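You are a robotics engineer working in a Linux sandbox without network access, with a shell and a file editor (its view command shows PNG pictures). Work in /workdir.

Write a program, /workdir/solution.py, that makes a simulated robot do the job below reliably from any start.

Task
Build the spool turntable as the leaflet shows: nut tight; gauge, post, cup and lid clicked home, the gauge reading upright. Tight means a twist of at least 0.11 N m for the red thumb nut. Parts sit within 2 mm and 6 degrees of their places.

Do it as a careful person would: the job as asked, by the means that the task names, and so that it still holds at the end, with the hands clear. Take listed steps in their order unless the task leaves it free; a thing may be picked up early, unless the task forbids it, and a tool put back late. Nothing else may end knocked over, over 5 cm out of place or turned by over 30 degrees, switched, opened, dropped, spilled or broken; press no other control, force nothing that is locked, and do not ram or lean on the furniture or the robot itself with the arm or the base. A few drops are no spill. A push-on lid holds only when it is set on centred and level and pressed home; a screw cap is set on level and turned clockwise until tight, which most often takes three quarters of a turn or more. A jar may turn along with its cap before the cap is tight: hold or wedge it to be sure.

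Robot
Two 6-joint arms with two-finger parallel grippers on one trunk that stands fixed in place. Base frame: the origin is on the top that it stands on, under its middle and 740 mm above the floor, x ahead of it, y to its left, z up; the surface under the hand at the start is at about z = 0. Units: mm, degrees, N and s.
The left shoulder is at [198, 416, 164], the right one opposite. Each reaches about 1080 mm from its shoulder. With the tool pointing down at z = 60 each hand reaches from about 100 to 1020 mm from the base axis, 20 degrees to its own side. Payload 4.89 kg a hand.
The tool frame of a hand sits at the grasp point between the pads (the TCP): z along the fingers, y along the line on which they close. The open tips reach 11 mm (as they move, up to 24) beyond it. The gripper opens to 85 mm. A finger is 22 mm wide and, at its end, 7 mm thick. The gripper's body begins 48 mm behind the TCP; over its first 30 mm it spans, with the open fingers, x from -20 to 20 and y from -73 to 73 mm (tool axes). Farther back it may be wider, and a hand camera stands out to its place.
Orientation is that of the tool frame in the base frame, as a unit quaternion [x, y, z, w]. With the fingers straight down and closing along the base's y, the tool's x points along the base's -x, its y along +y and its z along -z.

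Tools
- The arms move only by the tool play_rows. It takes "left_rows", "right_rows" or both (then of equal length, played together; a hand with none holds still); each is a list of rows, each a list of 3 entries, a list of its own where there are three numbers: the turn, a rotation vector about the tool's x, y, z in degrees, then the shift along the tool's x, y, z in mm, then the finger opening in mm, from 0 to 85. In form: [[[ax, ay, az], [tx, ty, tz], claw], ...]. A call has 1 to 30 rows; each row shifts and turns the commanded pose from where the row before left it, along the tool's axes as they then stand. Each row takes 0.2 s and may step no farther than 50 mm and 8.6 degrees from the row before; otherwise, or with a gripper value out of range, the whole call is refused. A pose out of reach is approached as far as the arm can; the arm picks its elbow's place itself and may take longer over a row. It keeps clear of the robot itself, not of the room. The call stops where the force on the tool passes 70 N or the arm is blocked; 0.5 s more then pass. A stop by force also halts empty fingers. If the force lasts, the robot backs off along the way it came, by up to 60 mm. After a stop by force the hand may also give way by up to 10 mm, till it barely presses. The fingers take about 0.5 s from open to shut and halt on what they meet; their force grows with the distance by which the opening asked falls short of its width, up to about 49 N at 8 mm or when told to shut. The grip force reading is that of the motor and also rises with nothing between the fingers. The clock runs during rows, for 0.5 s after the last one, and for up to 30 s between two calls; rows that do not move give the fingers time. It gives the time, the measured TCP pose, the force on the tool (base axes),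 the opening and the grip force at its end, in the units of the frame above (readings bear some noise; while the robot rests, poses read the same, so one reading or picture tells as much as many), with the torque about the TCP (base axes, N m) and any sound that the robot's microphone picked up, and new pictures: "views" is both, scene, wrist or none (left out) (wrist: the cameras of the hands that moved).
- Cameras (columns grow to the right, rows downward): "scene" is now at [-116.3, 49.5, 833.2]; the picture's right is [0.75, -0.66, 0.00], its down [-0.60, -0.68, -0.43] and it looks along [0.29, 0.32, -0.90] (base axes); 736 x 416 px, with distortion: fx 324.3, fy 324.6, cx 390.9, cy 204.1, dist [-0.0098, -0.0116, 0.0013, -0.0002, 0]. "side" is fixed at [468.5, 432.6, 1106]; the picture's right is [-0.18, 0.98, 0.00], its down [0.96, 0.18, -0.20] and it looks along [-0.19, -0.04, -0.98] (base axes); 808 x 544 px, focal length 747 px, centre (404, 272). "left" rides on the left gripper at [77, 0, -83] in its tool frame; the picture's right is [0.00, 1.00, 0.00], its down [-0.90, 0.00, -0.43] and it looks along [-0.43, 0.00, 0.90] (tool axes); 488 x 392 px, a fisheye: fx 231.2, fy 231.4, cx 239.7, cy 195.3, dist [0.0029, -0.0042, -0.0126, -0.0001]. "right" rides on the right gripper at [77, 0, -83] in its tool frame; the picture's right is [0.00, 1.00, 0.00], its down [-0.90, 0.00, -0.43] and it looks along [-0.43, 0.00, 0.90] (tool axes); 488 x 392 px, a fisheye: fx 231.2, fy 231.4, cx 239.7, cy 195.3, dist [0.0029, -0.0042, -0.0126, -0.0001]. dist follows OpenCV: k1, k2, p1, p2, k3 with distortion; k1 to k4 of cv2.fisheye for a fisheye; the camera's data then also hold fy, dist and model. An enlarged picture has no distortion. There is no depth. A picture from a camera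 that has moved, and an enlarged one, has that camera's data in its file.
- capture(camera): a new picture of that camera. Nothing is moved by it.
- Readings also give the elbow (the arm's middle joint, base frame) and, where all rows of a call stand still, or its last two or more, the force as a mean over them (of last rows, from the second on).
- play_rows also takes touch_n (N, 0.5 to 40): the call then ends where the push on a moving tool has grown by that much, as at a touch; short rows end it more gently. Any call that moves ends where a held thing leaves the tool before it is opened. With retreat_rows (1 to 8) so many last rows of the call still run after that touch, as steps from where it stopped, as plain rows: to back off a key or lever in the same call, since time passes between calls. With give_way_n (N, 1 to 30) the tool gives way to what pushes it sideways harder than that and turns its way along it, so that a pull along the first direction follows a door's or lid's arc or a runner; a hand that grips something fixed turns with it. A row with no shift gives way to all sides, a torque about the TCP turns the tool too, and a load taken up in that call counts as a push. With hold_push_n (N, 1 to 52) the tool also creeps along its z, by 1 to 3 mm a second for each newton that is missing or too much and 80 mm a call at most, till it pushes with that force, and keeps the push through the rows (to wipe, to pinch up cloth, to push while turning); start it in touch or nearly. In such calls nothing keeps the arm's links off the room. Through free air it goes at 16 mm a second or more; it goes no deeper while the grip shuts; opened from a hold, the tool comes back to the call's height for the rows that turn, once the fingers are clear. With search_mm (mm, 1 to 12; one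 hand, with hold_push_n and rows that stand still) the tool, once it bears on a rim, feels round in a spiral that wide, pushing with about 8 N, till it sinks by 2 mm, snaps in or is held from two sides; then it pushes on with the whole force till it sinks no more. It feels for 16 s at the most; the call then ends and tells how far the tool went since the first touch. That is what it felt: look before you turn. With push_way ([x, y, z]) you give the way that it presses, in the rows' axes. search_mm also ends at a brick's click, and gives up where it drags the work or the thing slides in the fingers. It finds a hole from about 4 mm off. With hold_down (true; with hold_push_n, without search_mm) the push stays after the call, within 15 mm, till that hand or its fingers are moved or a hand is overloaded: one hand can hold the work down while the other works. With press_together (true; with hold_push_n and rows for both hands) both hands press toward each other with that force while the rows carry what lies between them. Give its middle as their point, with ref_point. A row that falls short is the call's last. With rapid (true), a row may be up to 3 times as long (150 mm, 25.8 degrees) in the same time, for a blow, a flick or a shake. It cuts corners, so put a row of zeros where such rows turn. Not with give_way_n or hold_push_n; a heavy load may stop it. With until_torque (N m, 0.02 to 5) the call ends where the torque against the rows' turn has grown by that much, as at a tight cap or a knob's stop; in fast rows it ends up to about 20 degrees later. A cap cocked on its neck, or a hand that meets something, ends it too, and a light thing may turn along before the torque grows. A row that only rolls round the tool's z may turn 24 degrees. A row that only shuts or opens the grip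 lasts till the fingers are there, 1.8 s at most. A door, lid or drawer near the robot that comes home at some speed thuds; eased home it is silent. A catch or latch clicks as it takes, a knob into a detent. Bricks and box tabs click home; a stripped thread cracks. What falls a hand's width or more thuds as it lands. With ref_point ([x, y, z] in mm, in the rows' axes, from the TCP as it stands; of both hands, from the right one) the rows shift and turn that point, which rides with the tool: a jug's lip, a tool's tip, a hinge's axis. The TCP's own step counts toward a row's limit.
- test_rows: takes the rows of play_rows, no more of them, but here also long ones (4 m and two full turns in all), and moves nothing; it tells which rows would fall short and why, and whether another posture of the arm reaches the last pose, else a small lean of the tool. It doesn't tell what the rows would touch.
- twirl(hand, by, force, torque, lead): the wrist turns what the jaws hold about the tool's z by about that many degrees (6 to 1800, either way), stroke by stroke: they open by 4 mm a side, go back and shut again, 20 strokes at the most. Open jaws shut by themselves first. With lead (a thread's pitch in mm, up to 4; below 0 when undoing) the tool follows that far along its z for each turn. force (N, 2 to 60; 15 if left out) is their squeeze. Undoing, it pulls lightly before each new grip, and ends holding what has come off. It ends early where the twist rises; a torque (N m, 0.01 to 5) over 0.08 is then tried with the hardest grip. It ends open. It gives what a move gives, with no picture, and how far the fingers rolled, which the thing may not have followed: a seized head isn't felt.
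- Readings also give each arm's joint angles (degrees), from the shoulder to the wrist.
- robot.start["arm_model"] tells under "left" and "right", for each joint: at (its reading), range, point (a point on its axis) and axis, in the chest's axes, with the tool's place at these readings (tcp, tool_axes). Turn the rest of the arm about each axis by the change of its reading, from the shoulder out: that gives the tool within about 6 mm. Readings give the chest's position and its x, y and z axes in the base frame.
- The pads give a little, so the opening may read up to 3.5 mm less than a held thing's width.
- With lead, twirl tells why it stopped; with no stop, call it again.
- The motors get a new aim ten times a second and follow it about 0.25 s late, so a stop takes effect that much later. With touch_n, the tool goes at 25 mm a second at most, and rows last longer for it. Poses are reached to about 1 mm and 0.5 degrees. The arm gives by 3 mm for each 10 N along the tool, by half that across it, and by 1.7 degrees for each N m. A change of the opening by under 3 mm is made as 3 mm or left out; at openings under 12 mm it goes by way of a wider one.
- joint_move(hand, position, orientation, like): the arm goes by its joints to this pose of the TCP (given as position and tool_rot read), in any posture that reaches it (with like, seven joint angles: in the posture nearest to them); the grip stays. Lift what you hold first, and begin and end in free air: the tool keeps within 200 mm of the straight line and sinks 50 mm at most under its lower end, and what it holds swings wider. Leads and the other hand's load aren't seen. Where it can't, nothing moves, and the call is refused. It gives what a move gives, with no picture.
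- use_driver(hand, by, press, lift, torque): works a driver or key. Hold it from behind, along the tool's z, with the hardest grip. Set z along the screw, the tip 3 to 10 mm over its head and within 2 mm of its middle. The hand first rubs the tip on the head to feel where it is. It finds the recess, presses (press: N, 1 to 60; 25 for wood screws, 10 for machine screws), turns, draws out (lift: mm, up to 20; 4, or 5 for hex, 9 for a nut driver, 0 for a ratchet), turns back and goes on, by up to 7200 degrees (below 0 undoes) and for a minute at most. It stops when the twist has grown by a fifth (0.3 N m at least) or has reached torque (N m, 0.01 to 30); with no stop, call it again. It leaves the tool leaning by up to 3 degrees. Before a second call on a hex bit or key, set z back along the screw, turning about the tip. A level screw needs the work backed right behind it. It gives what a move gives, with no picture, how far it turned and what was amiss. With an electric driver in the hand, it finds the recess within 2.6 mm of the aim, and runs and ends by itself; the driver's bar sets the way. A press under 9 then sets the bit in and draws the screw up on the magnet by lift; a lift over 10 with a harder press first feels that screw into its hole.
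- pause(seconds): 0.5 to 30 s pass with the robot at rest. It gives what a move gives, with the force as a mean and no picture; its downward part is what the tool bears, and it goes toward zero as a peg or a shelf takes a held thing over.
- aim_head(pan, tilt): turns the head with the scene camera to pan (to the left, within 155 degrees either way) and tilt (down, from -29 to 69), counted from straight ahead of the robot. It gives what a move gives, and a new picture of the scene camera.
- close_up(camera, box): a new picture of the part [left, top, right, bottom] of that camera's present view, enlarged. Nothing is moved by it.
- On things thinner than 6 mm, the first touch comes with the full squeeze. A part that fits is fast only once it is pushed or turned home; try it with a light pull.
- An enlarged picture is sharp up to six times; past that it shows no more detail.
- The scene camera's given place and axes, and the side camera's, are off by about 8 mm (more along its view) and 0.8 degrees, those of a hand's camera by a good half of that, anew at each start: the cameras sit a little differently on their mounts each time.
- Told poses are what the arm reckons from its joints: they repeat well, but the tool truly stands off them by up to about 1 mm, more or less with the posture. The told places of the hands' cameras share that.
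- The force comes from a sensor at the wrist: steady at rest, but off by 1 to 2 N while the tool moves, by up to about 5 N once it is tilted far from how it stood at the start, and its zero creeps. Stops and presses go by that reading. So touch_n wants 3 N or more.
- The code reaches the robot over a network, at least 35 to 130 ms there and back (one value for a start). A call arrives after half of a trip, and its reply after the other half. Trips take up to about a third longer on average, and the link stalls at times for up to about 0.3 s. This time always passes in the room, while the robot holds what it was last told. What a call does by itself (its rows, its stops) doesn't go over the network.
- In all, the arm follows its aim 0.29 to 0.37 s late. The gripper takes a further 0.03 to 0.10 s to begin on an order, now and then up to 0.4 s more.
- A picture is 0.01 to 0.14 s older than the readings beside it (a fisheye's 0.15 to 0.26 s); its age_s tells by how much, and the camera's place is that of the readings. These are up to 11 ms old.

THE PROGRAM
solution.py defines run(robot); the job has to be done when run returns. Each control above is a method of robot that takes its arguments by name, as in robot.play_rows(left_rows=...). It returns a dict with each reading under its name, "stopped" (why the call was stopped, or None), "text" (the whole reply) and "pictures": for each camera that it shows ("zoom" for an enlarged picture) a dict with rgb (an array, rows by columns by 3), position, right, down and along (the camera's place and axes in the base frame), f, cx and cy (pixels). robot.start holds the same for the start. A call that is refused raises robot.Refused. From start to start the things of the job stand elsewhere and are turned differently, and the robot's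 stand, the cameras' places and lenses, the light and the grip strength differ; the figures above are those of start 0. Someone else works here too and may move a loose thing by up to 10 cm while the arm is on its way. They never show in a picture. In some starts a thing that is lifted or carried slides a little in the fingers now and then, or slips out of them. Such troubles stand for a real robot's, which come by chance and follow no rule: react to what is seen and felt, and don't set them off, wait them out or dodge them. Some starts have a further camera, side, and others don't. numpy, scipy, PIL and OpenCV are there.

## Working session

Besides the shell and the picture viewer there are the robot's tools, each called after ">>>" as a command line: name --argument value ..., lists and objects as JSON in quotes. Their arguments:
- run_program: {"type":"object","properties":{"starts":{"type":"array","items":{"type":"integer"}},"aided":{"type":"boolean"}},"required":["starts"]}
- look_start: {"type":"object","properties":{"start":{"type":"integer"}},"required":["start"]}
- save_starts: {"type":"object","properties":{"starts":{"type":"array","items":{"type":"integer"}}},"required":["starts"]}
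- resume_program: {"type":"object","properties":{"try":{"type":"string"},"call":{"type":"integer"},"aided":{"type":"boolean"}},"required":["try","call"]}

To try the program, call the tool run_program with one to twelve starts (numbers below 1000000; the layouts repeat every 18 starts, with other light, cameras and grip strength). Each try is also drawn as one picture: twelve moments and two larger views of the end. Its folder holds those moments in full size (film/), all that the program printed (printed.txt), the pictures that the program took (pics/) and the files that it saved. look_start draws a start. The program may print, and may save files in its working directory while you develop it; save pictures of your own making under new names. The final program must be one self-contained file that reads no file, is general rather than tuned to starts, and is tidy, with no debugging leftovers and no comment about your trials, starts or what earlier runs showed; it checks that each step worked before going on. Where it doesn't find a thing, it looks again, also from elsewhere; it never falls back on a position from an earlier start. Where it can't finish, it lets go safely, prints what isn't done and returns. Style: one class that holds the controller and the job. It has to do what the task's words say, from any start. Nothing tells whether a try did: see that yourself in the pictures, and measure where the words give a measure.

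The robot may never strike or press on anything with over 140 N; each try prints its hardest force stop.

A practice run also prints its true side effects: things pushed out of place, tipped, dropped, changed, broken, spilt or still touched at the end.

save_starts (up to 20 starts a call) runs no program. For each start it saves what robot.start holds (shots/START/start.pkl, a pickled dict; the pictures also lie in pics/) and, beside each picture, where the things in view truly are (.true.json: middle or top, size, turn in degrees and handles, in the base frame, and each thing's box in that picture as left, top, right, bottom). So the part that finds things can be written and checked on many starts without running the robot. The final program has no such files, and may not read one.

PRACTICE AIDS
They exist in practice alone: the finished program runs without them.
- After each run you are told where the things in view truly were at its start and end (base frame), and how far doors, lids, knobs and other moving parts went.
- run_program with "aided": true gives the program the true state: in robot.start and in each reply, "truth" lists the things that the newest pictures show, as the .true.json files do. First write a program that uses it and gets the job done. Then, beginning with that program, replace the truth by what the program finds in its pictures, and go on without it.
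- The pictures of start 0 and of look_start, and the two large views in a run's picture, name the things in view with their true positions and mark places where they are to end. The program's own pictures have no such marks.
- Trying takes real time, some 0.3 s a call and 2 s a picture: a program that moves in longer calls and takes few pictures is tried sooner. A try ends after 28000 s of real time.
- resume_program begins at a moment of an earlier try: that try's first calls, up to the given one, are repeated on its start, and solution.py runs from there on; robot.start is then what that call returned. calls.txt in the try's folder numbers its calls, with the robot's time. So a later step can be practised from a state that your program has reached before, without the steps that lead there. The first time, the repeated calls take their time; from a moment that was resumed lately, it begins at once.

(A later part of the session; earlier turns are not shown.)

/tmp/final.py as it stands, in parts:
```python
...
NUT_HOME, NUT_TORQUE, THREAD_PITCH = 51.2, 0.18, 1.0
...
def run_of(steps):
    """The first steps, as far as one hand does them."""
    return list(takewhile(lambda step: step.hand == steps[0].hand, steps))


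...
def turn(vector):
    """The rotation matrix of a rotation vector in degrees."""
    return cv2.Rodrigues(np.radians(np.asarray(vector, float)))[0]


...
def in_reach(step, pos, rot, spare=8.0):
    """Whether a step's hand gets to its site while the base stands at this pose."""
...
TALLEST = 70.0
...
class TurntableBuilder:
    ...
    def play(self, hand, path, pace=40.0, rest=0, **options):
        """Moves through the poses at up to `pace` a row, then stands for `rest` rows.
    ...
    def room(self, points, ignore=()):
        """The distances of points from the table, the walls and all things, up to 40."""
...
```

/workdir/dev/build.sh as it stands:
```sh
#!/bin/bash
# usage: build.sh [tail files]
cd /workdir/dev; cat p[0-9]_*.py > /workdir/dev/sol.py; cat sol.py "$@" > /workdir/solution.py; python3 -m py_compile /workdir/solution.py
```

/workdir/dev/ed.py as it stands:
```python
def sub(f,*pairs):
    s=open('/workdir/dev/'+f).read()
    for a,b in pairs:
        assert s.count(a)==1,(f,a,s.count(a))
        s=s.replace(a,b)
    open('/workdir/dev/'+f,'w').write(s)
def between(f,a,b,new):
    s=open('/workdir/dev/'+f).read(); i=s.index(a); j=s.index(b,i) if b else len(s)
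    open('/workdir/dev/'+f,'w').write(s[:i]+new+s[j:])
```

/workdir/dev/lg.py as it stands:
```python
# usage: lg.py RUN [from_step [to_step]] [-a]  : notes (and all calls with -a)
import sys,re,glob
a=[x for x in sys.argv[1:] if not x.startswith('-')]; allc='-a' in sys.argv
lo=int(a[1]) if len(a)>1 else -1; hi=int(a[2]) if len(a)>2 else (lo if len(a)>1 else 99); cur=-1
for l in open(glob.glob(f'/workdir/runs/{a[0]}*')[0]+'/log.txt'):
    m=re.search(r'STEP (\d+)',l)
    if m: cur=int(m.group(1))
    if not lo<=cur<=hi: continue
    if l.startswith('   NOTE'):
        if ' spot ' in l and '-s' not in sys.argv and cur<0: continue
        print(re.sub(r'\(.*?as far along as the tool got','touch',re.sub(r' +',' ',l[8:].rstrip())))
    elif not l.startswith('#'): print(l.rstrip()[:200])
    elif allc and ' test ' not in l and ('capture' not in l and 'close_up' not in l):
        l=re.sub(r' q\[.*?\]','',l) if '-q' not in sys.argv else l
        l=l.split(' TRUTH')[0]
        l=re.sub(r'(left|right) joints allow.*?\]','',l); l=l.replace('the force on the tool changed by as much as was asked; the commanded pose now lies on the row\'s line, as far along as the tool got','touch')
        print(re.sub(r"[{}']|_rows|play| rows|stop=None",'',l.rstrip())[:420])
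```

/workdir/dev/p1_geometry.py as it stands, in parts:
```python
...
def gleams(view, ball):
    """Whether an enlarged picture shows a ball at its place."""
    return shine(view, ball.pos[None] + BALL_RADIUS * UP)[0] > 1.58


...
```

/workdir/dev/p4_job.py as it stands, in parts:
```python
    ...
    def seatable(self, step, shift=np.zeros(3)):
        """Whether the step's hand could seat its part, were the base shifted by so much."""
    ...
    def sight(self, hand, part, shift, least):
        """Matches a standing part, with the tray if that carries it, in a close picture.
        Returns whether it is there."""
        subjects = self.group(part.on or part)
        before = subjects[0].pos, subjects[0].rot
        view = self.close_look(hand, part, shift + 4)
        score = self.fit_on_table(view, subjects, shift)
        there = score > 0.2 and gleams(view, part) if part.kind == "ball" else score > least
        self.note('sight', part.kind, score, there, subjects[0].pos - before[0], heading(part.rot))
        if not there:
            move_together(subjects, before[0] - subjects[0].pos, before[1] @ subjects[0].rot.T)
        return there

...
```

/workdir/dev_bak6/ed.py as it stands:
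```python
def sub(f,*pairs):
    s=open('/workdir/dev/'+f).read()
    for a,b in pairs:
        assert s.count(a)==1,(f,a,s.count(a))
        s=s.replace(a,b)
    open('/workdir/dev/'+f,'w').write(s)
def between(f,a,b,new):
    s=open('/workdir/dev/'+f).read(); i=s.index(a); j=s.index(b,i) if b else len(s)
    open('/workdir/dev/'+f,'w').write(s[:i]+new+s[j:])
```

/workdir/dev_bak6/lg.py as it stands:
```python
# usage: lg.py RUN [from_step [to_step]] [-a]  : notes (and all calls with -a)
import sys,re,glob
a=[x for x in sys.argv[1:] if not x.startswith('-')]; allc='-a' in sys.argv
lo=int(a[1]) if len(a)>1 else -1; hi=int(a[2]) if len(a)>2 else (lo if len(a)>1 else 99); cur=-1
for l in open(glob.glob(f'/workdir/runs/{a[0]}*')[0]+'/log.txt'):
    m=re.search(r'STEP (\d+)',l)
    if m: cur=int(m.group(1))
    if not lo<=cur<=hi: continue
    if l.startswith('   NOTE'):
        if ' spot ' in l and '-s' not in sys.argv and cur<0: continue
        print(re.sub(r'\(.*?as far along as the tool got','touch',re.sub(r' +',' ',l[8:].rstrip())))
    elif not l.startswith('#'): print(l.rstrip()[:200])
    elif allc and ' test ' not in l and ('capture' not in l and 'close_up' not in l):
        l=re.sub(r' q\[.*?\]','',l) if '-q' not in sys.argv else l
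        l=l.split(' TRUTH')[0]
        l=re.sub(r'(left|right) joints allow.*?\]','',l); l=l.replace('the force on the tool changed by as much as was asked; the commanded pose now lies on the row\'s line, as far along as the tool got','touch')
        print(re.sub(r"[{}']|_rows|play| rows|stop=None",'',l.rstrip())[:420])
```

```bash
cd /workdir/dev && python3 - <<'E'
from ed import *
sub('p4_job.py',
('''        there = score > 0.2 and gleams(view, part) if part.kind == "ball" else score > least
''','''        there = score > (0.2 if part.kind == "ball" else least) and (not part.on or gleams(view, part))
'''))
E
for r in 042_start127 042_start119; do python3 lg.py $r | grep -B7 -A12 "not on its site" | grep -v stranger | cut -c1-150 | head -22; echo; done
cat /workdir/runs/04[0-2]*/log.txt | grep -E "placed (True|False)" | grep -oE "\[[0-9.]+ *\]" | tr -d '[] ' | sort -n | awk '{a[NR]=$1} END{for(i=1;i<=25;i++) printf "%s ",a[i]; print "... median",a[int(NR/2)],"n",NR}'
```

```text
#455 876s sight ball 0.75 True [ 0.16 -0.05 0. ] -0.0
#459 883s grip ball 15.8 48.1 [-0.2 -0.4 -0.4] [-0.22 -0.16 0. ]
#462 890s base 0.6 [-0.13 -0.11 -0.05] [257.21 435.73 0. ] -101.89
#463 890s support 0.81 [-0.43 0.24 -0.16] [263.54 460.01 15. ] -101.59
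#468 898s lowered None 7.64 [-1.9 -0.5 -0.1]
#471 901s base 0.61 [ 0.06 -0.01 0.02] [257.15 435.75 0. ] -101.89
#472 901s placed False 0.52 [1.39]
#472 901s TROUBLE the ball is not on its site
 at mount_next:1969 > finish:1844 RuntimeError
#478 909s base 0.66 [ 0.11 -0.21 0.03] [257.05 435.53 0. ] -101.9
#481 912s outlook left -40

#527 999s sight ball 0.41 True [-0.02 0.09 0. ] -0.0
#531 1006s grip ball 16.1 45.9 [-0.1 -0.3 -0.3] [-0.35 -0.43 1.07]
#534 1013s base 0.46 [-0.16 -0.56 -0.09] [250.87 422.97 0. ] -95.89
#535 1013s support 0.57 [-0.01 0.47 -0.01] [253.94 448.81 15. ] -95.93
#539 1019s lowered None 4.63 [ 1. -0.4 -0.2]
#542 1022s base 0.49 [-0.13 -0.12 -0.07] [251.04 423.04 0. ] -96.03
#543 1022s placed False 0.25 [1.47]
#543 1022s TROUBLE the ball is not on its site
 at mount_next:1969 > finish:1844 RuntimeError
#549 1031s base 0.53 [ 1.01 -0.72 0.28] [250.01 422.3 0. ] -95.95
#552 1034s outlook left -40

1.37 1.39 1.47 1.5 1.53 1.66 1.7 1.75 1.78 1.8 1.85 1.85 1.86 1.87 1.87 1.89 1.91 1.91 1.92 1.93 1.94 1.94 1.95 1.97 1.98 ... median 2.66 n 203
```

```bash
cd /workdir/dev && ./build.sh t_rec.py t_run.py && python3 final.py /workdir/solution.py && cd .. && wc -l solution.py && awk 'length>110{print FILENAME":"FNR": "length": "$0}' solution.py; grep -nE "note|snap\(|print\(|open\(|truth|pickle|^class |^def run|#" solution.py | cut -c1-150; python3 -m pyflakes solution.py 2>&1 | head
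```

```text
1972 lines; over 110 wide: [838, 849, 1127, 1477, 1639, 1762, 1837, 1906]
1972 solution.py
solution.py:838: 112:                 needs = np.min([np.minimum(clearance, least + np.linalg.norm((places - end)[:, :2], axis=1) / 5)
solution.py:849: 113:                     found.append((detour + bow + (12 if self.held else 5) * (places[:, 2].mean() - floor), path))
solution.py:1127: 114:         changes = product((0, 15, -15, 30, -30, 50, -50, 80, -80, 120, -120), (0, -10, 10, -20, -30), (0, 25, 60))
solution.py:1477: 113:         others = [item for item in self.things if item is not part and (item is not tray or part.kind != "ball")]
solution.py:1639: 111:         shift = max((each for each in shifts if not each.any() or self.room(fingers + each, [part]).min() > 0),
solution.py:1762: 113:             self.play(hand, [(pos, rot), (pos, rot @ turn([0, 0, 100]))], hold_push_n=6, until_torque=NUT_TORQUE)
solution.py:1837: 112:         paths = [[(np.array([*pos[:2], TALLEST + 55]) + share * outward, rot)] for share in (0, 0.1, 0.25, 0.5)]
solution.py:1906: 112:         if not all(in_reach(step, base.pos, base.rot) for step in run_of(steps)) or not self.seatable(steps[0]):
23:# --------------------------------------------------------------------------- the kit
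118:def run_of(steps):
123:# Colours as log(red / green), log(blue / green) and log(green), less those of the mat.
131:# --------------------------------------------------------------------------- the robot
322:# --------------------------------------------------------------------------- solids
485:# --------------------------------------------------------------------------- pictures
563:    figures are: below 0 if the gauge is in truth turned by half a turn."""
676:# --------------------------------------------------------------------------- the job
692:# How far a calibration's unknowns commonly stray: the camera's shift and turn on the hand,
693:# then the shift of the part that is looked at, whose height is that of the table.
698:class TurntableBuilder:
718:    # ----------------------------------------------------------------------- moving
884:    # ----------------------------------------------------------------------- seeing
1175:    # ----------------------------------------------------------------------- finding a lost part
1194:    def in_the_open(self, view, points):
1215:            seen, scores = self.in_the_open(view, ground.reshape(-1, 3)), np.zeros(owners.shape)
1219:            seen = self.in_the_open(view, ground.reshape(-1, 3) + 0.2 * UP).reshape(owners.shape)
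1358:    # ----------------------------------------------------------------------- planning
1493:    # ----------------------------------------------------------------------- checking
1588:    # ----------------------------------------------------------------------- handling
1819:    # ----------------------------------------------------------------------- recovering
1899:    # ----------------------------------------------------------------------- building
1961:            print(f"Stopped: {trouble}.")
1965:            print("Not mounted: " + ", ".join(step.kind for step in self.undone()) + ".")
1971:def run(robot):
python3.13: No module named pyflakes
```

```bash
cd /workdir/dev && python3 - <<'E'
from ed import *
sub('p2_core.py',
('''                needs = np.min([np.minimum(clearance, least + np.linalg.norm((places - end)[:, :2], axis=1) / 5)
                                for least, end in zip(ends, (start, pos))], axis=0)
''','''                needs = np.min([least + np.linalg.norm((places - end)[:, :2], axis=1) / 5
                                for least, end in zip(ends, (start, pos))], axis=0).clip(max=clearance)
'''),
('''                    found.append((detour + bow + (12 if self.held else 5) * (places[:, 2].mean() - floor), path))
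''','''                    climb = places[:, 2].mean() - floor
                    found.append((detour + bow + (12 if self.held else 5) * climb, path))
'''))
sub('p3_find.py',
('''        changes = product((0, 15, -15, 30, -30, 50, -50, 80, -80, 120, -120), (0, -10, 10, -20, -30), (0, 25, 60))
''','''        changes = product((0, 15, -15, 30, -30, 50, -50, 80, -80, 120, -120),
                          (0, -10, 10, -20, -30), (0, 25, 60))
'''))
sub('p4_job.py',
('''        others = [item for item in self.things if item is not part and (item is not tray or part.kind != "ball")]
''','''        others = [item for item in self.things
                  if item is not part and (item is not tray or part.kind != "ball")]
'''),
('''        shift = max((each for each in shifts if not each.any() or self.room(fingers + each, [part]).min() > 0),
                    key=lambda each: min(2, self.room(sweep + each, [part]).min()))
''','''        shifts = [each for each in shifts if not each.any() or self.room(fingers + each, [part]).min() > 0]
        shift = max(shifts, key=lambda each: min(2, self.room(sweep + each, [part]).min()))
'''),
('''            self.play(hand, [(pos, rot), (pos, rot @ turn([0, 0, 100]))], hold_push_n=6, until_torque=NUT_TORQUE)
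''','''            self.play(hand, [(pos, rot), (pos, rot @ turn([0, 0, 100]))],
                      hold_push_n=6, until_torque=NUT_TORQUE)
'''),
('''        paths = [[(np.array([*pos[:2], TALLEST + 55]) + share * outward, rot)] for share in (0, 0.1, 0.25, 0.5)]
''','''        above = np.array([*pos[:2], TALLEST + 55])
        paths = [[(above + share * outward, rot)] for share in (0, 0.1, 0.25, 0.5)]
'''),
('''        if not all(in_reach(step, base.pos, base.rot) for step in run_of(steps)) or not self.seatable(steps[0]):
''','''        reached = all(in_reach(step, base.pos, base.rot) for step in run_of(steps))
        if not (reached and self.seatable(steps[0])):
'''))
E
./build.sh t_rec.py t_run.py && python3 final.py /workdir/solution.py && cd .. && python3 -c "import ast;ast.parse(open('solution.py').read())" && sed -n 1895,1980p solution.py; grep -n -A1 "^\s*$" solution.py | awk -F'[:-]' 'NR>1' >/dev/null; cat dev/final.py | head -50
```

```text
1978 lines; over 110 wide: []
            if site or not tilt_of(part.rot) and not self.seatable(step):
                return site
            for hand in sorted(SIDES, key=lambda name: name != step.hand):
                if self.plan(Record(**{**vars(step), "hand": hand}), part):
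                    step.hand = hand
                    return None
            self.take_up(step, part)
        raise RuntimeError(f"the {part.kind} could not be stood up")

    # ----------------------------------------------------------------------- building

    def get_ready(self, steps):
        """Brings in the next step's hand, and the base into its reach."""
        hand, base = steps[0].hand, self.known("base")
        if np.linalg.norm(self.aim[hand][0] - PARKING[hand][0]) < 5 or len(steps) == len(STEPS):
            self.locate_base(hand)
        reached = all(in_reach(step, base.pos, base.rot) for step in run_of(steps))
        if not (reached and self.seatable(steps[0])):
            self.shift_base(steps)
            self.locate_base(hand)

    def undone(self):
        return [step for step in self.steps if not step.part]

    def mount_next(self):
        """Mounts the part of the first undone step, over and again if need be. A dropped pod
        or ball may land in the site of a later step, or knock an earlier part out of its own."""
        steps = self.undone()
        step, part = steps[0], self.loose(steps[0].kind)
        self.clicked, self.tried = False, []
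        for attempt in range(ATTEMPTS):
            try:
                site = self.recover(steps, part) if attempt else None
                if site and (site.kind == "ball" or site.clicks and self.clicked):
                    part.pos, part.on, site.part = self.goal(site), self.known("base"), part
                    return
                if site:
                    self.grasp(site.hand, part, *grip_pose(part, *self.hover_over(site, part)))
                    if site.kind == "nut" and part.pos[2] > site.seat - 1.5:
                        self.start_thread(site.hand)
                    return self.finish(site, part, False)
                if attempt:
                    self.inspect(step.hand)
                    if len(self.undone()) > len(steps):
                        return
                self.get_ready(steps)
                self.pick(step, part)
                home = self.insert(step)
                return self.finish(step, self.let_go(), home)
            except self.troubles:
                if attempt == ATTEMPTS - 1:
                    raise

    def build(self):
        """Mounts all the parts in order, and once more any that has left its site."""
        for _ in range(len(STEPS) + ATTEMPTS):
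            self.mount_next()
            if not self.undone():
                self.inspect(STEPS[-1].hand)
            if not self.undone():
                return

    def run(self):
        """Does the whole job; failing that, leaves the hands empty and says what is left."""
        try:
            try:
                self.survey()
            except self.troubles:
                self.back_off(STEPS[0])
                self.survey()
            self.build()
        except Exception as trouble:
            print(f"Stopped: {trouble}.")
            with suppress(*self.troubles):
                self.back_off((self.undone() or self.steps)[0])
        if self.undone():
            print("Not mounted: " + ", ".join(step.kind for step in self.undone()) + ".")
        for hand in SIDES:
            with suppress(*self.troubles):
                self.park(hand)


def run(robot):
    TurntableBuilder(robot).run()
# writes the stripped program to the given path and lists unused names
import ast,glob,re,sys
s=''.join(open(f).read() for f in sorted(glob.glob('/workdir/dev/p[0-9]_*.py')))
L=s.split('\n'); drop=set()
for n in ast.walk(ast.parse(s)):
    if isinstance(n,ast.Expr) and isinstance(n.value,ast.Call) and isinstance(n.value.func,ast.Attribute) and n.value.func.attr in('note','snap'): drop|=set(range(n.lineno-1,n.end_lineno))
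    if isinstance(n,ast.FunctionDef) and n.name=='note': drop|=set(range(n.lineno-2,n.end_lineno))
s='\n'.join(l for k,l in enumerate(L) if k not in drop)
s=s.replace('except self.troubles as trouble:','except self.troubles:')
s=re.sub(r'\n\n\n+(    [#d])',r'\n\n\1',s); s=re.sub(r'\n{4,}','\n\n\n',s).rstrip()+'\n'
s=s.replace('        stopped = self.play(hand, [(pos + shift, rot)], pace=5','        self.play(hand, [(pos + shift, rot)], pace=5')
open(sys.argv[1],'w').write(s); t=ast.parse(s)
loads={n.id for n in ast.walk(t) if isinstance(n,ast.Name) and isinstance(n.ctx,ast.Load)}|{n.attr for n in ast.walk(t) if isinstance(n,ast.Attribute) and isinstance(n.ctx,ast.Load)}
for n in ast.walk(t):
    if isinstance(n,ast.FunctionDef):
        if n.name not in loads and n.name!='__init__': print('unused function',n.name)
        used={m.id for m in ast.walk(n) if isinstance(m,ast.Name) and isinstance(m.ctx,ast.Load)}
        for v in {m.id for m in ast.walk(n) if isinstance(m,ast.Name) and isinstance(m.ctx,ast.Store)}|{a.arg for a in n.args.args}:
            if v not in used and v not in('_','self'): print('unused local',n.name,v)
    if isinstance(n,(ast.Import,ast.ImportFrom)):
        for a in n.names:
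            if (a.asname or a.name) not in loads: print('unused import',a.name)
for n in t.body:
    if isinstance(n,ast.Assign):
        for m in ast.walk(n.targets[0]):
            if isinstance(m,ast.Name) and m.id not in loads: print('unused constant',m.id)
print(s.count('\n'),'lines; over 110 wide:',[k+1 for k,l in enumerate(s.split('\n')) if len(l)>110])
```

>>> run_program --starts '[137,138,139,140,141,142,143,144,145,146,147,148]'

```text
start 137: the program ran to its end; ended at 1318 s after 637 calls; force stops 0; side effects: none; picture: runs/043_start137/film.png
truly, at the start (base frame, mm): turntable base middle [250.0, 424.0, 31.0], turned -96.0 degrees; race disc middle [88.0, 546.0, 7.0], turned -103.0 degrees; ball cage middle [169.0, 781.0, 7.0], turned -44.0 degrees; spool platter middle [90.0, 280.0, 10.0], turned -85.0 degrees; sample spool middle [376.0, 106.0, 22.0], turned -82.0 degrees; steel ball middle [284.0, 699.0, 13.0], turned -89.0 degrees; steel ball middle [284.0, 653.0, 13.0], turned -89.0 degrees; steel ball middle [285.0, 607.0, 13.0], turned -89.0 degrees; steel ball middle [330.0, 699.0, 13.0], turned -89.0 degrees; steel ball middle [330.0, 653.0, 13.0], turned -89.0 degrees; steel ball middle [331.0, 607.0, 13.0], turned -89.0 degrees; felt plug middle [274.0, 207.0, 9.0], turned -117.0 degrees; desiccant pod middle [197.0, 664.0, 20.0], turned -100.0 degrees; desiccant pod middle [279.0, 786.0, 20.0], turned -105.0 degrees; red thumb nut middle [158.0, 106.0, 7.0], turned -89.0 degrees; wiper post middle [296.0, 272.0, 24.0], turned -107.0 degrees
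truly, at the end (base frame, mm): turntable base middle [263.0, 410.0, 31.0], turned -96.0 degrees; race disc middle [265.0, 435.0, 19.0], turned -109.0 degrees; ball cage middle [266.0, 435.0, 22.0], turned -96.0 degrees; spool platter middle [265.0, 435.0, 40.0], turned 179.0 degrees; sample spool middle [265.0, 435.0, 58.0], turned -117.0 degrees; steel ball middle [237.0, 456.0, 23.0], turned 180.0 degrees; steel ball middle [299.0, 449.0, 23.0], turned -133.0 degrees; steel ball middle [263.0, 399.0, 23.0], turned 158.0 degrees; steel ball middle [233.0, 420.0, 23.0], turned -112.0 degrees; steel ball middle [270.0, 470.0, 23.0], turned -86.0 degrees; steel ball middle [296.0, 414.0, 23.0], turned -177.0 degrees; felt plug middle [297.0, 326.0, 72.0], turned -107.0 degrees; desiccant pod middle [222.0, 505.0, 32.0], turned -166.0 degrees; desiccant pod middle [321.0, 496.0, 32.0], turned -125.0 degrees; red thumb nut middle [265.0, 435.0, 58.0], turned -133.0 degrees; wiper post middle [297.0, 326.0, 36.0], turned -82.0 degrees

start 138: the program ran to its end; ended at 1350 s after 667 calls; force stops 0; side effects: none; picture: runs/043_start138/film.png
truly, at the start (base frame, mm): turntable base middle [249.0, 432.0, 31.0], turned -69.0 degrees; race disc middle [156.0, 640.0, 7.0], turned -72.0 degrees; ball cage middle [146.0, 778.0, 7.0], turned -101.0 degrees; spool platter middle [97.0, 222.0, 10.0], turned -86.0 degrees; sample spool middle [367.0, 107.0, 22.0], turned -79.0 degrees; steel ball middle [272.0, 717.0, 13.0], turned -90.0 degrees; steel ball middle [271.0, 671.0, 13.0], turned -90.0 degrees; steel ball middle [271.0, 625.0, 13.0], turned -90.0 degrees; steel ball middle [318.0, 717.0, 13.0], turned -90.0 degrees; steel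 ball middle [317.0, 671.0, 13.0], turned -90.0 degrees; steel ball middle [317.0, 625.0, 13.0], turned -90.0 degrees; felt plug middle [265.0, 197.0, 9.0], turned -112.0 degrees; desiccant pod middle [258.0, 818.0, 20.0], turned -85.0 degrees; desiccant pod middle [386.0, 763.0, 20.0], turned -67.0 degrees; red thumb nut middle [86.0, 120.0, 7.0], turned -102.0 degrees; wiper post middle [234.0, 272.0, 24.0], turned -85.0 degrees
truly, at the end (base frame, mm): turntable base middle [279.0, 411.0, 31.0], turned -70.0 degrees; race disc middle [271.0, 434.0, 19.0], turned -142.0 degrees; ball cage middle [271.0, 435.0, 22.0], turned 170.0 degrees; spool platter middle [270.0, 434.0, 40.0], turned -171.0 degrees; sample spool middle [270.0, 433.0, 58.0], turned -119.0 degrees; steel ball middle [234.0, 441.0, 23.0], turned -166.0 degrees; steel ball middle [293.0, 462.0, 23.0], turned -119.0 degrees; steel ball middle [283.0, 400.0, 23.0], turned 152.0 degrees; steel ball middle [248.0, 407.0, 23.0], turned -133.0 degrees; steel ball middle [257.0, 469.0, 23.0], turned -74.0 degrees; steel ball middle [306.0, 429.0, 23.0], turned -150.0 degrees; felt plug middle [345.0, 350.0, 72.0], turned -104.0 degrees; desiccant pod middle [294.0, 514.0, 32.0], turned -95.0 degrees; desiccant pod middle [201.0, 480.0, 32.0], turned -122.0 degrees; red thumb nut middle [270.0, 434.0, 58.0], turned 152.0 degrees; wiper post middle [346.0, 350.0, 36.0], turned -81.0 degrees

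start 139: the program ran to its end; ended at 1365 s after 665 calls; force stops 0; side effects: none; picture: runs/043_start139/film.png
truly, at the start (base frame, mm): turntable base middle [366.0, 432.0, 31.0], turned -96.0 degrees; race disc middle [245.0, 628.0, 7.0], turned -90.0 degrees; ball cage middle [221.0, 777.0, 7.0], turned -110.0 degrees; spool platter middle [175.0, 286.0, 10.0], turned -99.0 degrees; sample spool middle [531.0, 105.0, 22.0], turned -103.0 degrees; steel ball middle [375.0, 706.0, 13.0], turned -82.0 degrees; steel ball middle [381.0, 660.0, 13.0], turned -82.0 degrees; steel ball middle [388.0, 614.0, 13.0], turned -82.0 degrees; steel ball middle [421.0, 712.0, 13.0], turned -82.0 degrees; steel ball middle [427.0, 666.0, 13.0], turned -82.0 degrees; steel ball middle [433.0, 621.0, 13.0], turned -82.0 degrees; felt plug middle [393.0, 282.0, 9.0], turned -122.0 degrees; desiccant pod middle [372.0, 777.0, 20.0], turned -108.0 degrees; desiccant pod middle [546.0, 712.0, 20.0], turned -70.0 degrees; red thumb nut middle [375.0, 191.0, 7.0], turned -101.0 degrees; wiper post middle [405.0, 230.0, 24.0], turned -75.0 degrees
truly, at the end (base frame, mm): turntable base middle [323.0, 410.0, 31.0], turned -95.0 degrees; race disc middle [325.0, 435.0, 19.0], turned -125.0 degrees; ball cage middle [325.0, 436.0, 22.0], turned -155.0 degrees; spool platter middle [325.0, 435.0, 40.0], turned 167.0 degrees; sample spool middle [326.0, 434.0, 58.0], turned -138.0 degrees; steel ball middle [296.0, 456.0, 23.0], turned -171.0 degrees; steel ball middle [357.0, 452.0, 23.0], turned -108.0 degrees; steel ball middle [323.0, 401.0, 23.0], turned -51.0 degrees; steel ball middle [291.0, 420.0, 23.0], turned -110.0 degrees; steel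 ball middle [329.0, 472.0, 23.0], turned 146.0 degrees; steel ball middle [354.0, 416.0, 23.0], turned 9.0 degrees; felt plug middle [359.0, 327.0, 72.0], turned -171.0 degrees; desiccant pod middle [380.0, 496.0, 32.0], turned -129.0 degrees; desiccant pod middle [281.0, 504.0, 32.0], turned -91.0 degrees; red thumb nut middle [325.0, 435.0, 58.0], turned -159.0 degrees; wiper post middle [359.0, 327.0, 36.0], turned -63.0 degrees

start 140: the program ran to its end; ended at 1448 s after 677 calls; force stops 0; side effects: none; picture: runs/043_start140/film.png
truly, at the start (base frame, mm): turntable base middle [242.0, 417.0, 31.0], turned -90.0 degrees; race disc middle [85.0, 593.0, 7.0], turned -79.0 degrees; ball cage middle [129.0, 770.0, 7.0], turned -74.0 degrees; spool platter middle [80.0, 228.0, 10.0], turned -100.0 degrees; sample spool middle [363.0, 102.0, 22.0], turned -107.0 degrees; steel ball middle [296.0, 699.0, 13.0], turned -95.0 degrees; steel ball middle [292.0, 653.0, 13.0], turned -95.0 degrees; steel ball middle [288.0, 607.0, 13.0], turned -95.0 degrees; steel ball middle [342.0, 695.0, 13.0], turned -95.0 degrees; steel ball middle [338.0, 649.0, 13.0], turned -95.0 degrees; steel ball middle [334.0, 603.0, 13.0], turned -95.0 degrees; felt plug middle [223.0, 165.0, 9.0], turned -85.0 degrees; desiccant pod middle [250.0, 814.0, 20.0], turned -106.0 degrees; desiccant pod middle [220.0, 694.0, 20.0], turned -94.0 degrees; red thumb nut middle [191.0, 81.0, 7.0], turned -66.0 degrees; wiper post middle [226.0, 243.0, 24.0], turned -122.0 degrees
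truly, at the end (base frame, mm): turntable base middle [263.0, 403.0, 31.0], turned -91.0 degrees; race disc middle [263.0, 428.0, 19.0], turned -155.0 degrees; ball cage middle [263.0, 429.0, 22.0], turned -150.0 degrees; spool platter middle [263.0, 428.0, 40.0], turned -174.0 degrees; sample spool middle [263.0, 428.0, 58.0], turned -138.0 degrees; steel ball middle [296.0, 447.0, 23.0], turned -137.0 degrees; steel ball middle [232.0, 411.0, 23.0], turned -121.0 degrees; felt plug middle [304.0, 323.0, 72.0], turned -86.0 degrees; desiccant pod middle [314.0, 493.0, 32.0], turned -122.0 degrees; desiccant pod middle [214.0, 495.0, 32.0], turned 174.0 degrees; red thumb nut middle [263.0, 428.0, 58.0], turned -105.0 degrees; wiper post middle [304.0, 323.0, 36.0], turned -123.0 degrees; wiper cup middle [304.0, 323.0, 61.0], turned -96.0 degrees; wiper lid middle [304.0, 323.0, 78.0], turned -68.0 degrees; humidity gauge middle [226.0, 327.0, 21.0], turned -91.0 degrees; relay middle [360.0, -235.0, 11.0], turned -90.0 degrees

start 141: the program ran to its end; ended at 1323 s after 677 calls; force stops 0; side effects: none; picture: runs/043_start141/film.png
truly, at the start (base frame, mm): turntable base middle [295.0, 429.0, 31.0], turned -103.0 degrees; race disc middle [218.0, 659.0, 7.0], turned -98.0 degrees; ball cage middle [245.0, 808.0, 7.0], turned -53.0 degrees; spool platter middle [287.0, 227.0, 10.0], turned -83.0 degrees; sample spool middle [430.0, 108.0, 22.0], turned -107.0 degrees; steel ball middle [381.0, 702.0, 13.0], turned -79.0 degrees; steel ball middle [390.0, 656.0, 13.0], turned -79.0 degrees; steel ball middle [399.0, 611.0, 13.0], turned -79.0 degrees; steel ball middle [426.0, 710.0, 13.0], turned -79.0 degrees; steel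 ball middle [435.0, 665.0, 13.0], turned -79.0 degrees; steel ball middle [444.0, 620.0, 13.0], turned -79.0 degrees; felt plug middle [424.0, 200.0, 9.0], turned -80.0 degrees; desiccant pod middle [390.0, 802.0, 20.0], turned -78.0 degrees; desiccant pod middle [456.0, 817.0, 20.0], turned -73.0 degrees; red thumb nut middle [161.0, 268.0, 7.0], turned -55.0 degrees; wiper post middle [434.0, 370.0, 24.0], turned -116.0 degrees
truly, at the end (base frame, mm): turntable base middle [296.0, 413.0, 31.0], turned -103.0 degrees; race disc middle [301.0, 437.0, 19.0], turned -142.0 degrees; ball cage middle [301.0, 438.0, 22.0], turned -102.0 degrees; spool platter middle [301.0, 437.0, 40.0], turned -170.0 degrees; sample spool middle [302.0, 437.0, 58.0], turned -151.0 degrees; steel ball middle [274.0, 462.0, 23.0], turned -170.0 degrees; steel ball middle [336.0, 448.0, 23.0], turned -108.0 degrees; steel ball middle [293.0, 402.0, 23.0], turned -50.0 degrees; steel ball middle [267.0, 426.0, 23.0], turned -139.0 degrees; steel ball middle [309.0, 474.0, 23.0], turned -48.0 degrees; steel ball middle [328.0, 414.0, 23.0], turned 10.0 degrees; felt plug middle [319.0, 325.0, 72.0], turned -62.0 degrees; desiccant pod middle [268.0, 512.0, 32.0], turned -77.0 degrees; desiccant pod middle [365.0, 490.0, 32.0], turned -86.0 degrees; red thumb nut middle [301.0, 437.0, 58.0], turned -141.0 degrees; wiper post middle [318.0, 325.0, 36.0], turned -110.0 degrees

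start 142: the program ran to its end; ended at 1398 s after 681 calls; force stops 0; side effects: none; picture: runs/043_start142/film.png
truly, at the start (base frame, mm): turntable base middle [243.0, 418.0, 31.0], turned -82.0 degrees; race disc middle [66.0, 595.0, 7.0], turned -121.0 degrees; ball cage middle [88.0, 755.0, 7.0], turned -80.0 degrees; spool platter middle [183.0, 224.0, 10.0], turned -94.0 degrees; sample spool middle [419.0, 111.0, 22.0], turned -90.0 degrees; steel ball middle [289.0, 691.0, 13.0], turned -74.0 degrees; steel ball middle [302.0, 647.0, 13.0], turned -74.0 degrees; steel ball middle [315.0, 603.0, 13.0], turned -74.0 degrees; steel ball middle [334.0, 704.0, 13.0], turned -74.0 degrees; steel ball middle [346.0, 660.0, 13.0], turned -74.0 degrees; steel ball middle [359.0, 616.0, 13.0], turned -74.0 degrees; felt plug middle [302.0, 189.0, 9.0], turned -57.0 degrees; desiccant pod middle [288.0, 798.0, 20.0], turned -110.0 degrees; desiccant pod middle [467.0, 688.0, 20.0], turned -115.0 degrees; red thumb nut middle [3.0, 174.0, 7.0], turned -71.0 degrees; wiper post middle [316.0, 259.0, 24.0], turned -60.0 degrees
truly, at the end (base frame, mm): turntable base middle [263.0, 402.0, 31.0], turned -84.0 degrees; race disc middle [260.0, 427.0, 19.0], turned -175.0 degrees; ball cage middle [260.0, 427.0, 22.0], turned -144.0 degrees; spool platter middle [260.0, 427.0, 40.0], turned -162.0 degrees; sample spool middle [260.0, 427.0, 58.0], turned -115.0 degrees; steel ball middle [228.0, 441.0, 23.0], turned -160.0 degrees; steel ball middle [290.0, 449.0, 23.0], turned -100.0 degrees; steel ball middle [265.0, 390.0, 23.0], turned 169.0 degrees; steel ball middle [232.0, 406.0, 23.0], turned -113.0 degrees; steel ball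 middle [256.0, 463.0, 23.0], turned -69.0 degrees; steel ball middle [294.0, 412.0, 23.0], turned -145.0 degrees; felt plug middle [313.0, 327.0, 72.0], turned -52.0 degrees; desiccant pod middle [303.0, 498.0, 32.0], turned -134.0 degrees; desiccant pod middle [203.0, 487.0, 32.0], turned -168.0 degrees; red thumb nut middle [260.0, 427.0, 58.0], turned -135.0 degrees; wiper post middle [313.0, 327.0, 36.0], turned -55.0 degrees

start 143: the program ran to its end; ended at 1308 s after 680 calls; force stops 0; side effects: none; picture: runs/043_start143/film.png
truly, at the start (base frame, mm): turntable base middle [311.0, 438.0, 31.0], turned -102.0 degrees; race disc middle [275.0, 630.0, 7.0], turned -90.0 degrees; ball cage middle [139.0, 654.0, 7.0], turned -72.0 degrees; spool platter middle [292.0, 222.0, 10.0], turned -85.0 degrees; sample spool middle [520.0, 126.0, 22.0], turned -93.0 degrees; steel ball middle [372.0, 716.0, 13.0], turned -86.0 degrees; steel ball middle [375.0, 670.0, 13.0], turned -86.0 degrees; steel ball middle [378.0, 624.0, 13.0], turned -86.0 degrees; steel ball middle [418.0, 719.0, 13.0], turned -86.0 degrees; steel ball middle [421.0, 673.0, 13.0], turned -86.0 degrees; steel ball middle [424.0, 627.0, 13.0], turned -86.0 degrees; felt plug middle [466.0, 257.0, 9.0], turned -108.0 degrees; desiccant pod middle [273.0, 727.0, 20.0], turned -119.0 degrees; desiccant pod middle [327.0, 839.0, 20.0], turned -118.0 degrees; red thumb nut middle [229.0, 131.0, 7.0], turned -62.0 degrees; wiper post middle [432.0, 365.0, 24.0], turned -75.0 degrees
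truly, at the end (base frame, mm): turntable base middle [302.0, 415.0, 31.0], turned -101.0 degrees; race disc middle [307.0, 439.0, 19.0], turned -132.0 degrees; ball cage middle [307.0, 439.0, 22.0], turned -162.0 degrees; spool platter middle [307.0, 440.0, 40.0], turned -172.0 degrees; sample spool middle [308.0, 440.0, 58.0], turned -119.0 degrees; steel ball middle [342.0, 450.0, 23.0], turned -126.0 degrees; steel ball middle [299.0, 402.0, 23.0], turned -71.0 degrees; steel ball middle [274.0, 428.0, 23.0], turned -130.0 degrees; steel ball middle [335.0, 416.0, 23.0], turned 4.0 degrees; felt plug middle [327.0, 328.0, 72.0], turned -90.0 degrees; desiccant pod middle [271.0, 515.0, 32.0], turned -122.0 degrees; desiccant pod middle [369.0, 494.0, 32.0], turned -159.0 degrees; red thumb nut middle [307.0, 440.0, 58.0], turned -143.0 degrees; wiper post middle [328.0, 328.0, 36.0], turned -71.0 degrees; wiper cup middle [328.0, 328.0, 61.0], turned -50.0 degrees; wiper lid middle [328.0, 328.0, 78.0], turned -88.0 degrees

start 144: the program ran to its end; ended at 1408 s after 705 calls; force stops 0; side effects: none; picture: runs/043_start144/film.png
truly, at the start (base frame, mm): turntable base middle [312.0, 419.0, 31.0], turned -98.0 degrees; race disc middle [270.0, 618.0, 7.0], turned -88.0 degrees; ball cage middle [221.0, 767.0, 7.0], turned -84.0 degrees; spool platter middle [191.0, 222.0, 10.0], turned -85.0 degrees; sample spool middle [484.0, 95.0, 22.0], turned -75.0 degrees; steel ball middle [375.0, 704.0, 13.0], turned -79.0 degrees; steel ball middle [384.0, 658.0, 13.0], turned -79.0 degrees; steel ball middle [393.0, 613.0, 13.0], turned -79.0 degrees; steel ball middle [421.0, 712.0, 13.0], turned -79.0 degrees; steel ball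 middle [429.0, 667.0, 13.0], turned -79.0 degrees; steel ball middle [438.0, 622.0, 13.0], turned -79.0 degrees; felt plug middle [382.0, 150.0, 9.0], turned -109.0 degrees; desiccant pod middle [310.0, 719.0, 20.0], turned -82.0 degrees; desiccant pod middle [458.0, 822.0, 20.0], turned -83.0 degrees; red thumb nut middle [280.0, 80.0, 7.0], turned -100.0 degrees; wiper post middle [379.0, 221.0, 24.0], turned -108.0 degrees
truly, at the end (base frame, mm): turntable base middle [312.0, 413.0, 31.0], turned -98.0 degrees; race disc middle [315.0, 438.0, 19.0], turned -126.0 degrees; ball cage middle [316.0, 439.0, 22.0], turned -98.0 degrees; spool platter middle [316.0, 438.0, 40.0], turned -169.0 degrees; sample spool middle [315.0, 438.0, 58.0], turned -98.0 degrees; steel ball middle [286.0, 461.0, 23.0], turned -168.0 degrees; steel ball middle [349.0, 452.0, 23.0], turned -105.0 degrees; steel ball middle [311.0, 403.0, 23.0], turned -48.0 degrees; steel ball middle [281.0, 424.0, 23.0], turned -125.0 degrees; steel ball middle [320.0, 475.0, 23.0], turned 146.0 degrees; steel ball middle [344.0, 416.0, 23.0], turned 10.0 degrees; felt plug middle [342.0, 328.0, 72.0], turned -88.0 degrees; desiccant pod middle [275.0, 510.0, 32.0], turned -106.0 degrees; desiccant pod middle [374.0, 496.0, 32.0], turned -107.0 degrees; red thumb nut middle [315.0, 438.0, 58.0], turned -168.0 degrees; wiper post middle [342.0, 328.0, 36.0], turned -102.0 degrees

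start 145: the program ran to its end; ended at 1503 s after 735 calls; force stops 0; side effects: none; picture: runs/043_start145/film.png
truly, at the start (base frame, mm): turntable base middle [258.0, 436.0, 31.0], turned -102.0 degrees; race disc middle [188.0, 628.0, 7.0], turned -89.0 degrees; ball cage middle [173.0, 758.0, 7.0], turned -72.0 degrees; spool platter middle [143.0, 231.0, 10.0], turned -92.0 degrees; sample spool middle [463.0, 147.0, 22.0], turned -107.0 degrees; steel ball middle [282.0, 711.0, 13.0], turned -92.0 degrees; steel ball middle [280.0, 666.0, 13.0], turned -92.0 degrees; steel ball middle [278.0, 620.0, 13.0], turned -92.0 degrees; steel ball middle [328.0, 710.0, 13.0], turned -92.0 degrees; steel ball middle [326.0, 664.0, 13.0], turned -92.0 degrees; steel ball middle [324.0, 618.0, 13.0], turned -92.0 degrees; felt plug middle [357.0, 237.0, 9.0], turned -76.0 degrees; desiccant pod middle [281.0, 774.0, 20.0], turned -85.0 degrees; desiccant pod middle [454.0, 779.0, 20.0], turned -120.0 degrees; red thumb nut middle [73.0, 134.0, 7.0], turned -69.0 degrees; wiper post middle [305.0, 271.0, 24.0], turned -79.0 degrees
truly, at the end (base frame, mm): turntable base middle [271.0, 414.0, 31.0], turned -102.0 degrees; race disc middle [276.0, 439.0, 19.0], turned -156.0 degrees; ball cage middle [276.0, 439.0, 22.0], turned -159.0 degrees; spool platter middle [276.0, 438.0, 40.0], turned -179.0 degrees; sample spool middle [276.0, 438.0, 58.0], turned -167.0 degrees; steel ball middle [248.0, 462.0, 23.0], turned -179.0 degrees; steel ball middle [310.0, 451.0, 23.0], turned -135.0 degrees; steel ball middle [243.0, 426.0, 23.0], turned -129.0 degrees; steel ball middle [283.0, 475.0, 23.0], turned -72.0 degrees; steel ball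 middle [304.0, 416.0, 23.0], turned -16.0 degrees; felt plug middle [296.0, 327.0, 72.0], turned -103.0 degrees; desiccant pod middle [241.0, 514.0, 32.0], turned -128.0 degrees; desiccant pod middle [338.0, 493.0, 32.0], turned -12.0 degrees; red thumb nut middle [276.0, 439.0, 58.0], turned -104.0 degrees; wiper post middle [295.0, 327.0, 36.0], turned -106.0 degrees; wiper cup middle [295.0, 327.0, 61.0], turned -101.0 degrees

start 146: the program ran to its end; ended at 1306 s after 631 calls; force stops 0; side effects: none; picture: runs/043_start146/film.png
truly, at the start (base frame, mm): turntable base middle [252.0, 443.0, 31.0], turned -81.0 degrees; race disc middle [100.0, 644.0, 7.0], turned -107.0 degrees; ball cage middle [149.0, 802.0, 7.0], turned -58.0 degrees; spool platter middle [60.0, 285.0, 10.0], turned -114.0 degrees; sample spool middle [420.0, 126.0, 22.0], turned -116.0 degrees; steel ball middle [291.0, 716.0, 13.0], turned -97.0 degrees; steel ball middle [286.0, 670.0, 13.0], turned -97.0 degrees; steel ball middle [280.0, 625.0, 13.0], turned -97.0 degrees; steel ball middle [337.0, 711.0, 13.0], turned -97.0 degrees; steel ball middle [331.0, 665.0, 13.0], turned -97.0 degrees; steel ball middle [326.0, 619.0, 13.0], turned -97.0 degrees; felt plug middle [342.0, 293.0, 9.0], turned -77.0 degrees; desiccant pod middle [222.0, 686.0, 20.0], turned -72.0 degrees; desiccant pod middle [262.0, 836.0, 20.0], turned -91.0 degrees; red thumb nut middle [160.0, 149.0, 7.0], turned -92.0 degrees; wiper post middle [216.0, 247.0, 24.0], turned -85.0 degrees
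truly, at the end (base frame, mm): turntable base middle [289.0, 418.0, 31.0], turned -83.0 degrees; race disc middle [286.0, 443.0, 19.0], turned -178.0 degrees; ball cage middle [287.0, 443.0, 22.0], turned -83.0 degrees; spool platter middle [286.0, 443.0, 40.0], turned 148.0 degrees; sample spool middle [286.0, 443.0, 58.0], turned -154.0 degrees; steel ball middle [252.0, 457.0, 23.0], turned -179.0 degrees; steel ball middle [315.0, 464.0, 23.0], turned -124.0 degrees; steel ball middle [291.0, 406.0, 23.0], turned 129.0 degrees; steel ball middle [258.0, 421.0, 23.0], turned -137.0 degrees; steel ball middle [282.0, 480.0, 23.0], turned -65.0 degrees; steel ball middle [320.0, 429.0, 23.0], turned -168.0 degrees; felt plug middle [340.0, 343.0, 72.0], turned -56.0 degrees; desiccant pod middle [229.0, 503.0, 32.0], turned -140.0 degrees; desiccant pod middle [328.0, 515.0, 32.0], turned -114.0 degrees; red thumb nut middle [286.0, 443.0, 58.0], turned -175.0 degrees; wiper post middle [340.0, 344.0, 36.0], turned -79.0 degrees

start 147: the program ran to its end; ended at 1261 s after 624 calls; force stops 0; side effects: none; picture: runs/043_start147/film.png
truly, at the start (base frame, mm): turntable base middle [298.0, 423.0, 31.0], turned -91.0 degrees; race disc middle [241.0, 625.0, 7.0], turned -103.0 degrees; ball cage middle [169.0, 762.0, 7.0], turned -101.0 degrees; spool platter middle [189.0, 225.0, 10.0], turned -107.0 degrees; sample spool middle [523.0, 111.0, 22.0], turned -55.0 degrees; steel ball middle [387.0, 694.0, 13.0], turned -83.0 degrees; steel ball middle [392.0, 648.0, 13.0], turned -83.0 degrees; steel ball middle [397.0, 602.0, 13.0], turned -83.0 degrees; steel ball middle [433.0, 699.0, 13.0], turned -83.0 degrees; steel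 ball middle [438.0, 653.0, 13.0], turned -83.0 degrees; steel ball middle [443.0, 608.0, 13.0], turned -83.0 degrees; felt plug middle [475.0, 223.0, 9.0], turned -75.0 degrees; desiccant pod middle [275.0, 811.0, 20.0], turned -96.0 degrees; desiccant pod middle [580.0, 755.0, 20.0], turned -64.0 degrees; red thumb nut middle [163.0, 118.0, 7.0], turned -58.0 degrees; wiper post middle [360.0, 248.0, 24.0], turned -122.0 degrees
truly, at the end (base frame, mm): turntable base middle [298.0, 415.0, 31.0], turned -91.0 degrees; race disc middle [299.0, 440.0, 19.0], turned -133.0 degrees; ball cage middle [299.0, 441.0, 22.0], turned -151.0 degrees; spool platter middle [299.0, 440.0, 40.0], turned 162.0 degrees; sample spool middle [299.0, 439.0, 58.0], turned -87.0 degrees; steel ball middle [268.0, 460.0, 23.0], turned -159.0 degrees; steel ball middle [331.0, 459.0, 23.0], turned -113.0 degrees; steel ball middle [298.0, 405.0, 23.0], turned -53.0 degrees; steel ball middle [268.0, 424.0, 23.0], turned -111.0 degrees; steel ball middle [300.0, 477.0, 23.0], turned -58.0 degrees; steel ball middle [330.0, 422.0, 23.0], turned 21.0 degrees; felt plug middle [339.0, 334.0, 72.0], turned -61.0 degrees; desiccant pod middle [250.0, 506.0, 32.0], turned -142.0 degrees; desiccant pod middle [350.0, 505.0, 32.0], turned 56.0 degrees; red thumb nut middle [299.0, 440.0, 58.0], turned -127.0 degrees; wiper post middle [339.0, 334.0, 36.0], turned -122.0 degrees

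start 148: the program ran to its end; ended at 1327 s after 647 calls; force stops 0; side effects: none; picture: runs/043_start148/film.png
truly, at the start (base frame, mm): turntable base middle [210.0, 419.0, 31.0], turned -92.0 degrees; race disc middle [72.0, 627.0, 7.0], turned -119.0 degrees; ball cage middle [123.0, 778.0, 7.0], turned -77.0 degrees; spool platter middle [188.0, 217.0, 10.0], turned -89.0 degrees; sample spool middle [403.0, 112.0, 22.0], turned -128.0 degrees; steel ball middle [301.0, 713.0, 13.0], turned -90.0 degrees; steel ball middle [300.0, 667.0, 13.0], turned -90.0 degrees; steel ball middle [300.0, 621.0, 13.0], turned -90.0 degrees; steel ball middle [347.0, 713.0, 13.0], turned -90.0 degrees; steel ball middle [346.0, 667.0, 13.0], turned -90.0 degrees; steel ball middle [346.0, 621.0, 13.0], turned -90.0 degrees; felt plug middle [294.0, 166.0, 9.0], turned -103.0 degrees; desiccant pod middle [240.0, 707.0, 20.0], turned -63.0 degrees; desiccant pod middle [411.0, 717.0, 20.0], turned -78.0 degrees; red thumb nut middle [9.0, 235.0, 7.0], turned -92.0 degrees; wiper post middle [296.0, 268.0, 24.0], turned -69.0 degrees
truly, at the end (base frame, mm): turntable base middle [253.0, 404.0, 31.0], turned -101.0 degrees; race disc middle [258.0, 429.0, 19.0], turned 139.0 degrees; ball cage middle [258.0, 429.0, 22.0], turned -161.0 degrees; spool platter middle [258.0, 429.0, 40.0], turned -160.0 degrees; sample spool middle [257.0, 429.0, 58.0], turned -158.0 degrees; steel ball middle [230.0, 452.0, 23.0], turned 171.0 degrees; steel ball middle [292.0, 441.0, 23.0], turned -134.0 degrees; steel ball middle [252.0, 392.0, 23.0], turned 139.0 degrees; steel ball middle [224.0, 417.0, 23.0], turned -146.0 degrees; steel ball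 middle [265.0, 464.0, 23.0], turned -86.0 degrees; steel ball middle [285.0, 405.0, 23.0], turned -14.0 degrees; felt plug middle [279.0, 318.0, 72.0], turned -100.0 degrees; desiccant pod middle [221.0, 503.0, 32.0], turned -119.0 degrees; desiccant pod middle [319.0, 485.0, 32.0], turned -89.0 degrees; red thumb nut middle [258.0, 429.0, 58.0], turned -157.0 degrees; wiper post middle [279.0, 318.0, 36.0], turned -45.0 degrees
```

```bash
cd /workdir/runs && ls 043_start140 043_start140/film && ls 043_start140/pics | wc -l && ls 043_start140/pics | tail -4 && head -c 600 043_start140/printed.txt; echo; head -c 900 043_start140/calls.txt; echo; for r in 043_start1*; do echo $r $(wc -c < $r/printed.txt) "left:" $(grep -c "left the tool" $r/calls.txt) "torque:" $(grep -c "rose to" $r/calls.txt) "heard:" $(grep -ci "snap\|click" $r/calls.txt) "thud:" $(grep -ci "thud" $r/calls.txt); done
```

```text
043_start140:
calls.txt
film
film.png
pics
printed.txt
solution.py

043_start140/film:
00_0s.png
01_54s.png
02_102s.png
03_149s.png
04_220s.png
05_316s.png
06_448s.png
07_621s.png
08_878s.png
09_1079s.png
10_1267s.png
11_1448s.png
386
726_right.json
726_right.png
727_right.json
727_right.png

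1 0.1 s test_rows
2 4.9 s play_rows
3 5.0 s test_rows
4 11.7 s play_rows
5 12.9 s play_rows
6 13.0 s test_rows
7 16.4 s play_rows
8 16.5 s capture
9 16.6 s test_rows
10 22.8 s play_rows
11 24.4 s play_rows
12 24.5 s capture
13 24.6 s test_rows
14 31.4 s play_rows
15 32.4 s play_rows
16 32.5 s capture
17 34.2 s test_rows
18 41.0 s play_rows
19 42.4 s play_rows
20 42.5 s close_up
21 43.0 s test_rows
22 46.8 s play_rows
23 46.9 s close_up
24 47.2 s test_rows
25 54.0 s play_rows
26 55.8 s play_rows
27 55.9 s close_up
28 56.3 s test_rows
29 62.0 s play_rows
30 62.2 s close_up
31 62.7 s test_rows
32 67.7 s play_rows
33 67.8 s close_up
34 68.0 s test_rows
35 71.6 s play_rows
36 71.7 s close_up
37 72.0 s test_rows
38 78.8 s play_rows
39 80.4 s play_rows
40 80.5 s test_rows
41 87.3 s play_rows
42 88.5 s play_rows
43 88.6 s test_rows
44 95.3 s play_rows
45 96.5 s play_rows
46 96.6 s test_rows
47 1
043_start137 0 left: 0 torque: 0 heard: 0 thud: 0
043_start138 0 left: 0 torque: 0 heard: 0 thud: 0
043_start139 0 left: 0 torque: 0 heard: 0 thud: 0
043_start140 0 left: 0 torque: 0 heard: 0 thud: 0
043_start141 0 left: 0 torque: 0 heard: 0 thud: 0
043_start142 0 left: 0 torque: 0 heard: 0 thud: 0
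043_start143 0 left: 0 torque: 0 heard: 0 thud: 0
043_start144 0 left: 0 torque: 0 heard: 0 thud: 0
043_start145 0 left: 0 torque: 0 heard: 0 thud: 0
043_start146 0 left: 0 torque: 0 heard: 0 thud: 0
043_start147 0 left: 0 torque: 0 heard: 0 thud: 0
043_start148 0 left: 0 torque: 0 heard: 0 thud: 0
```

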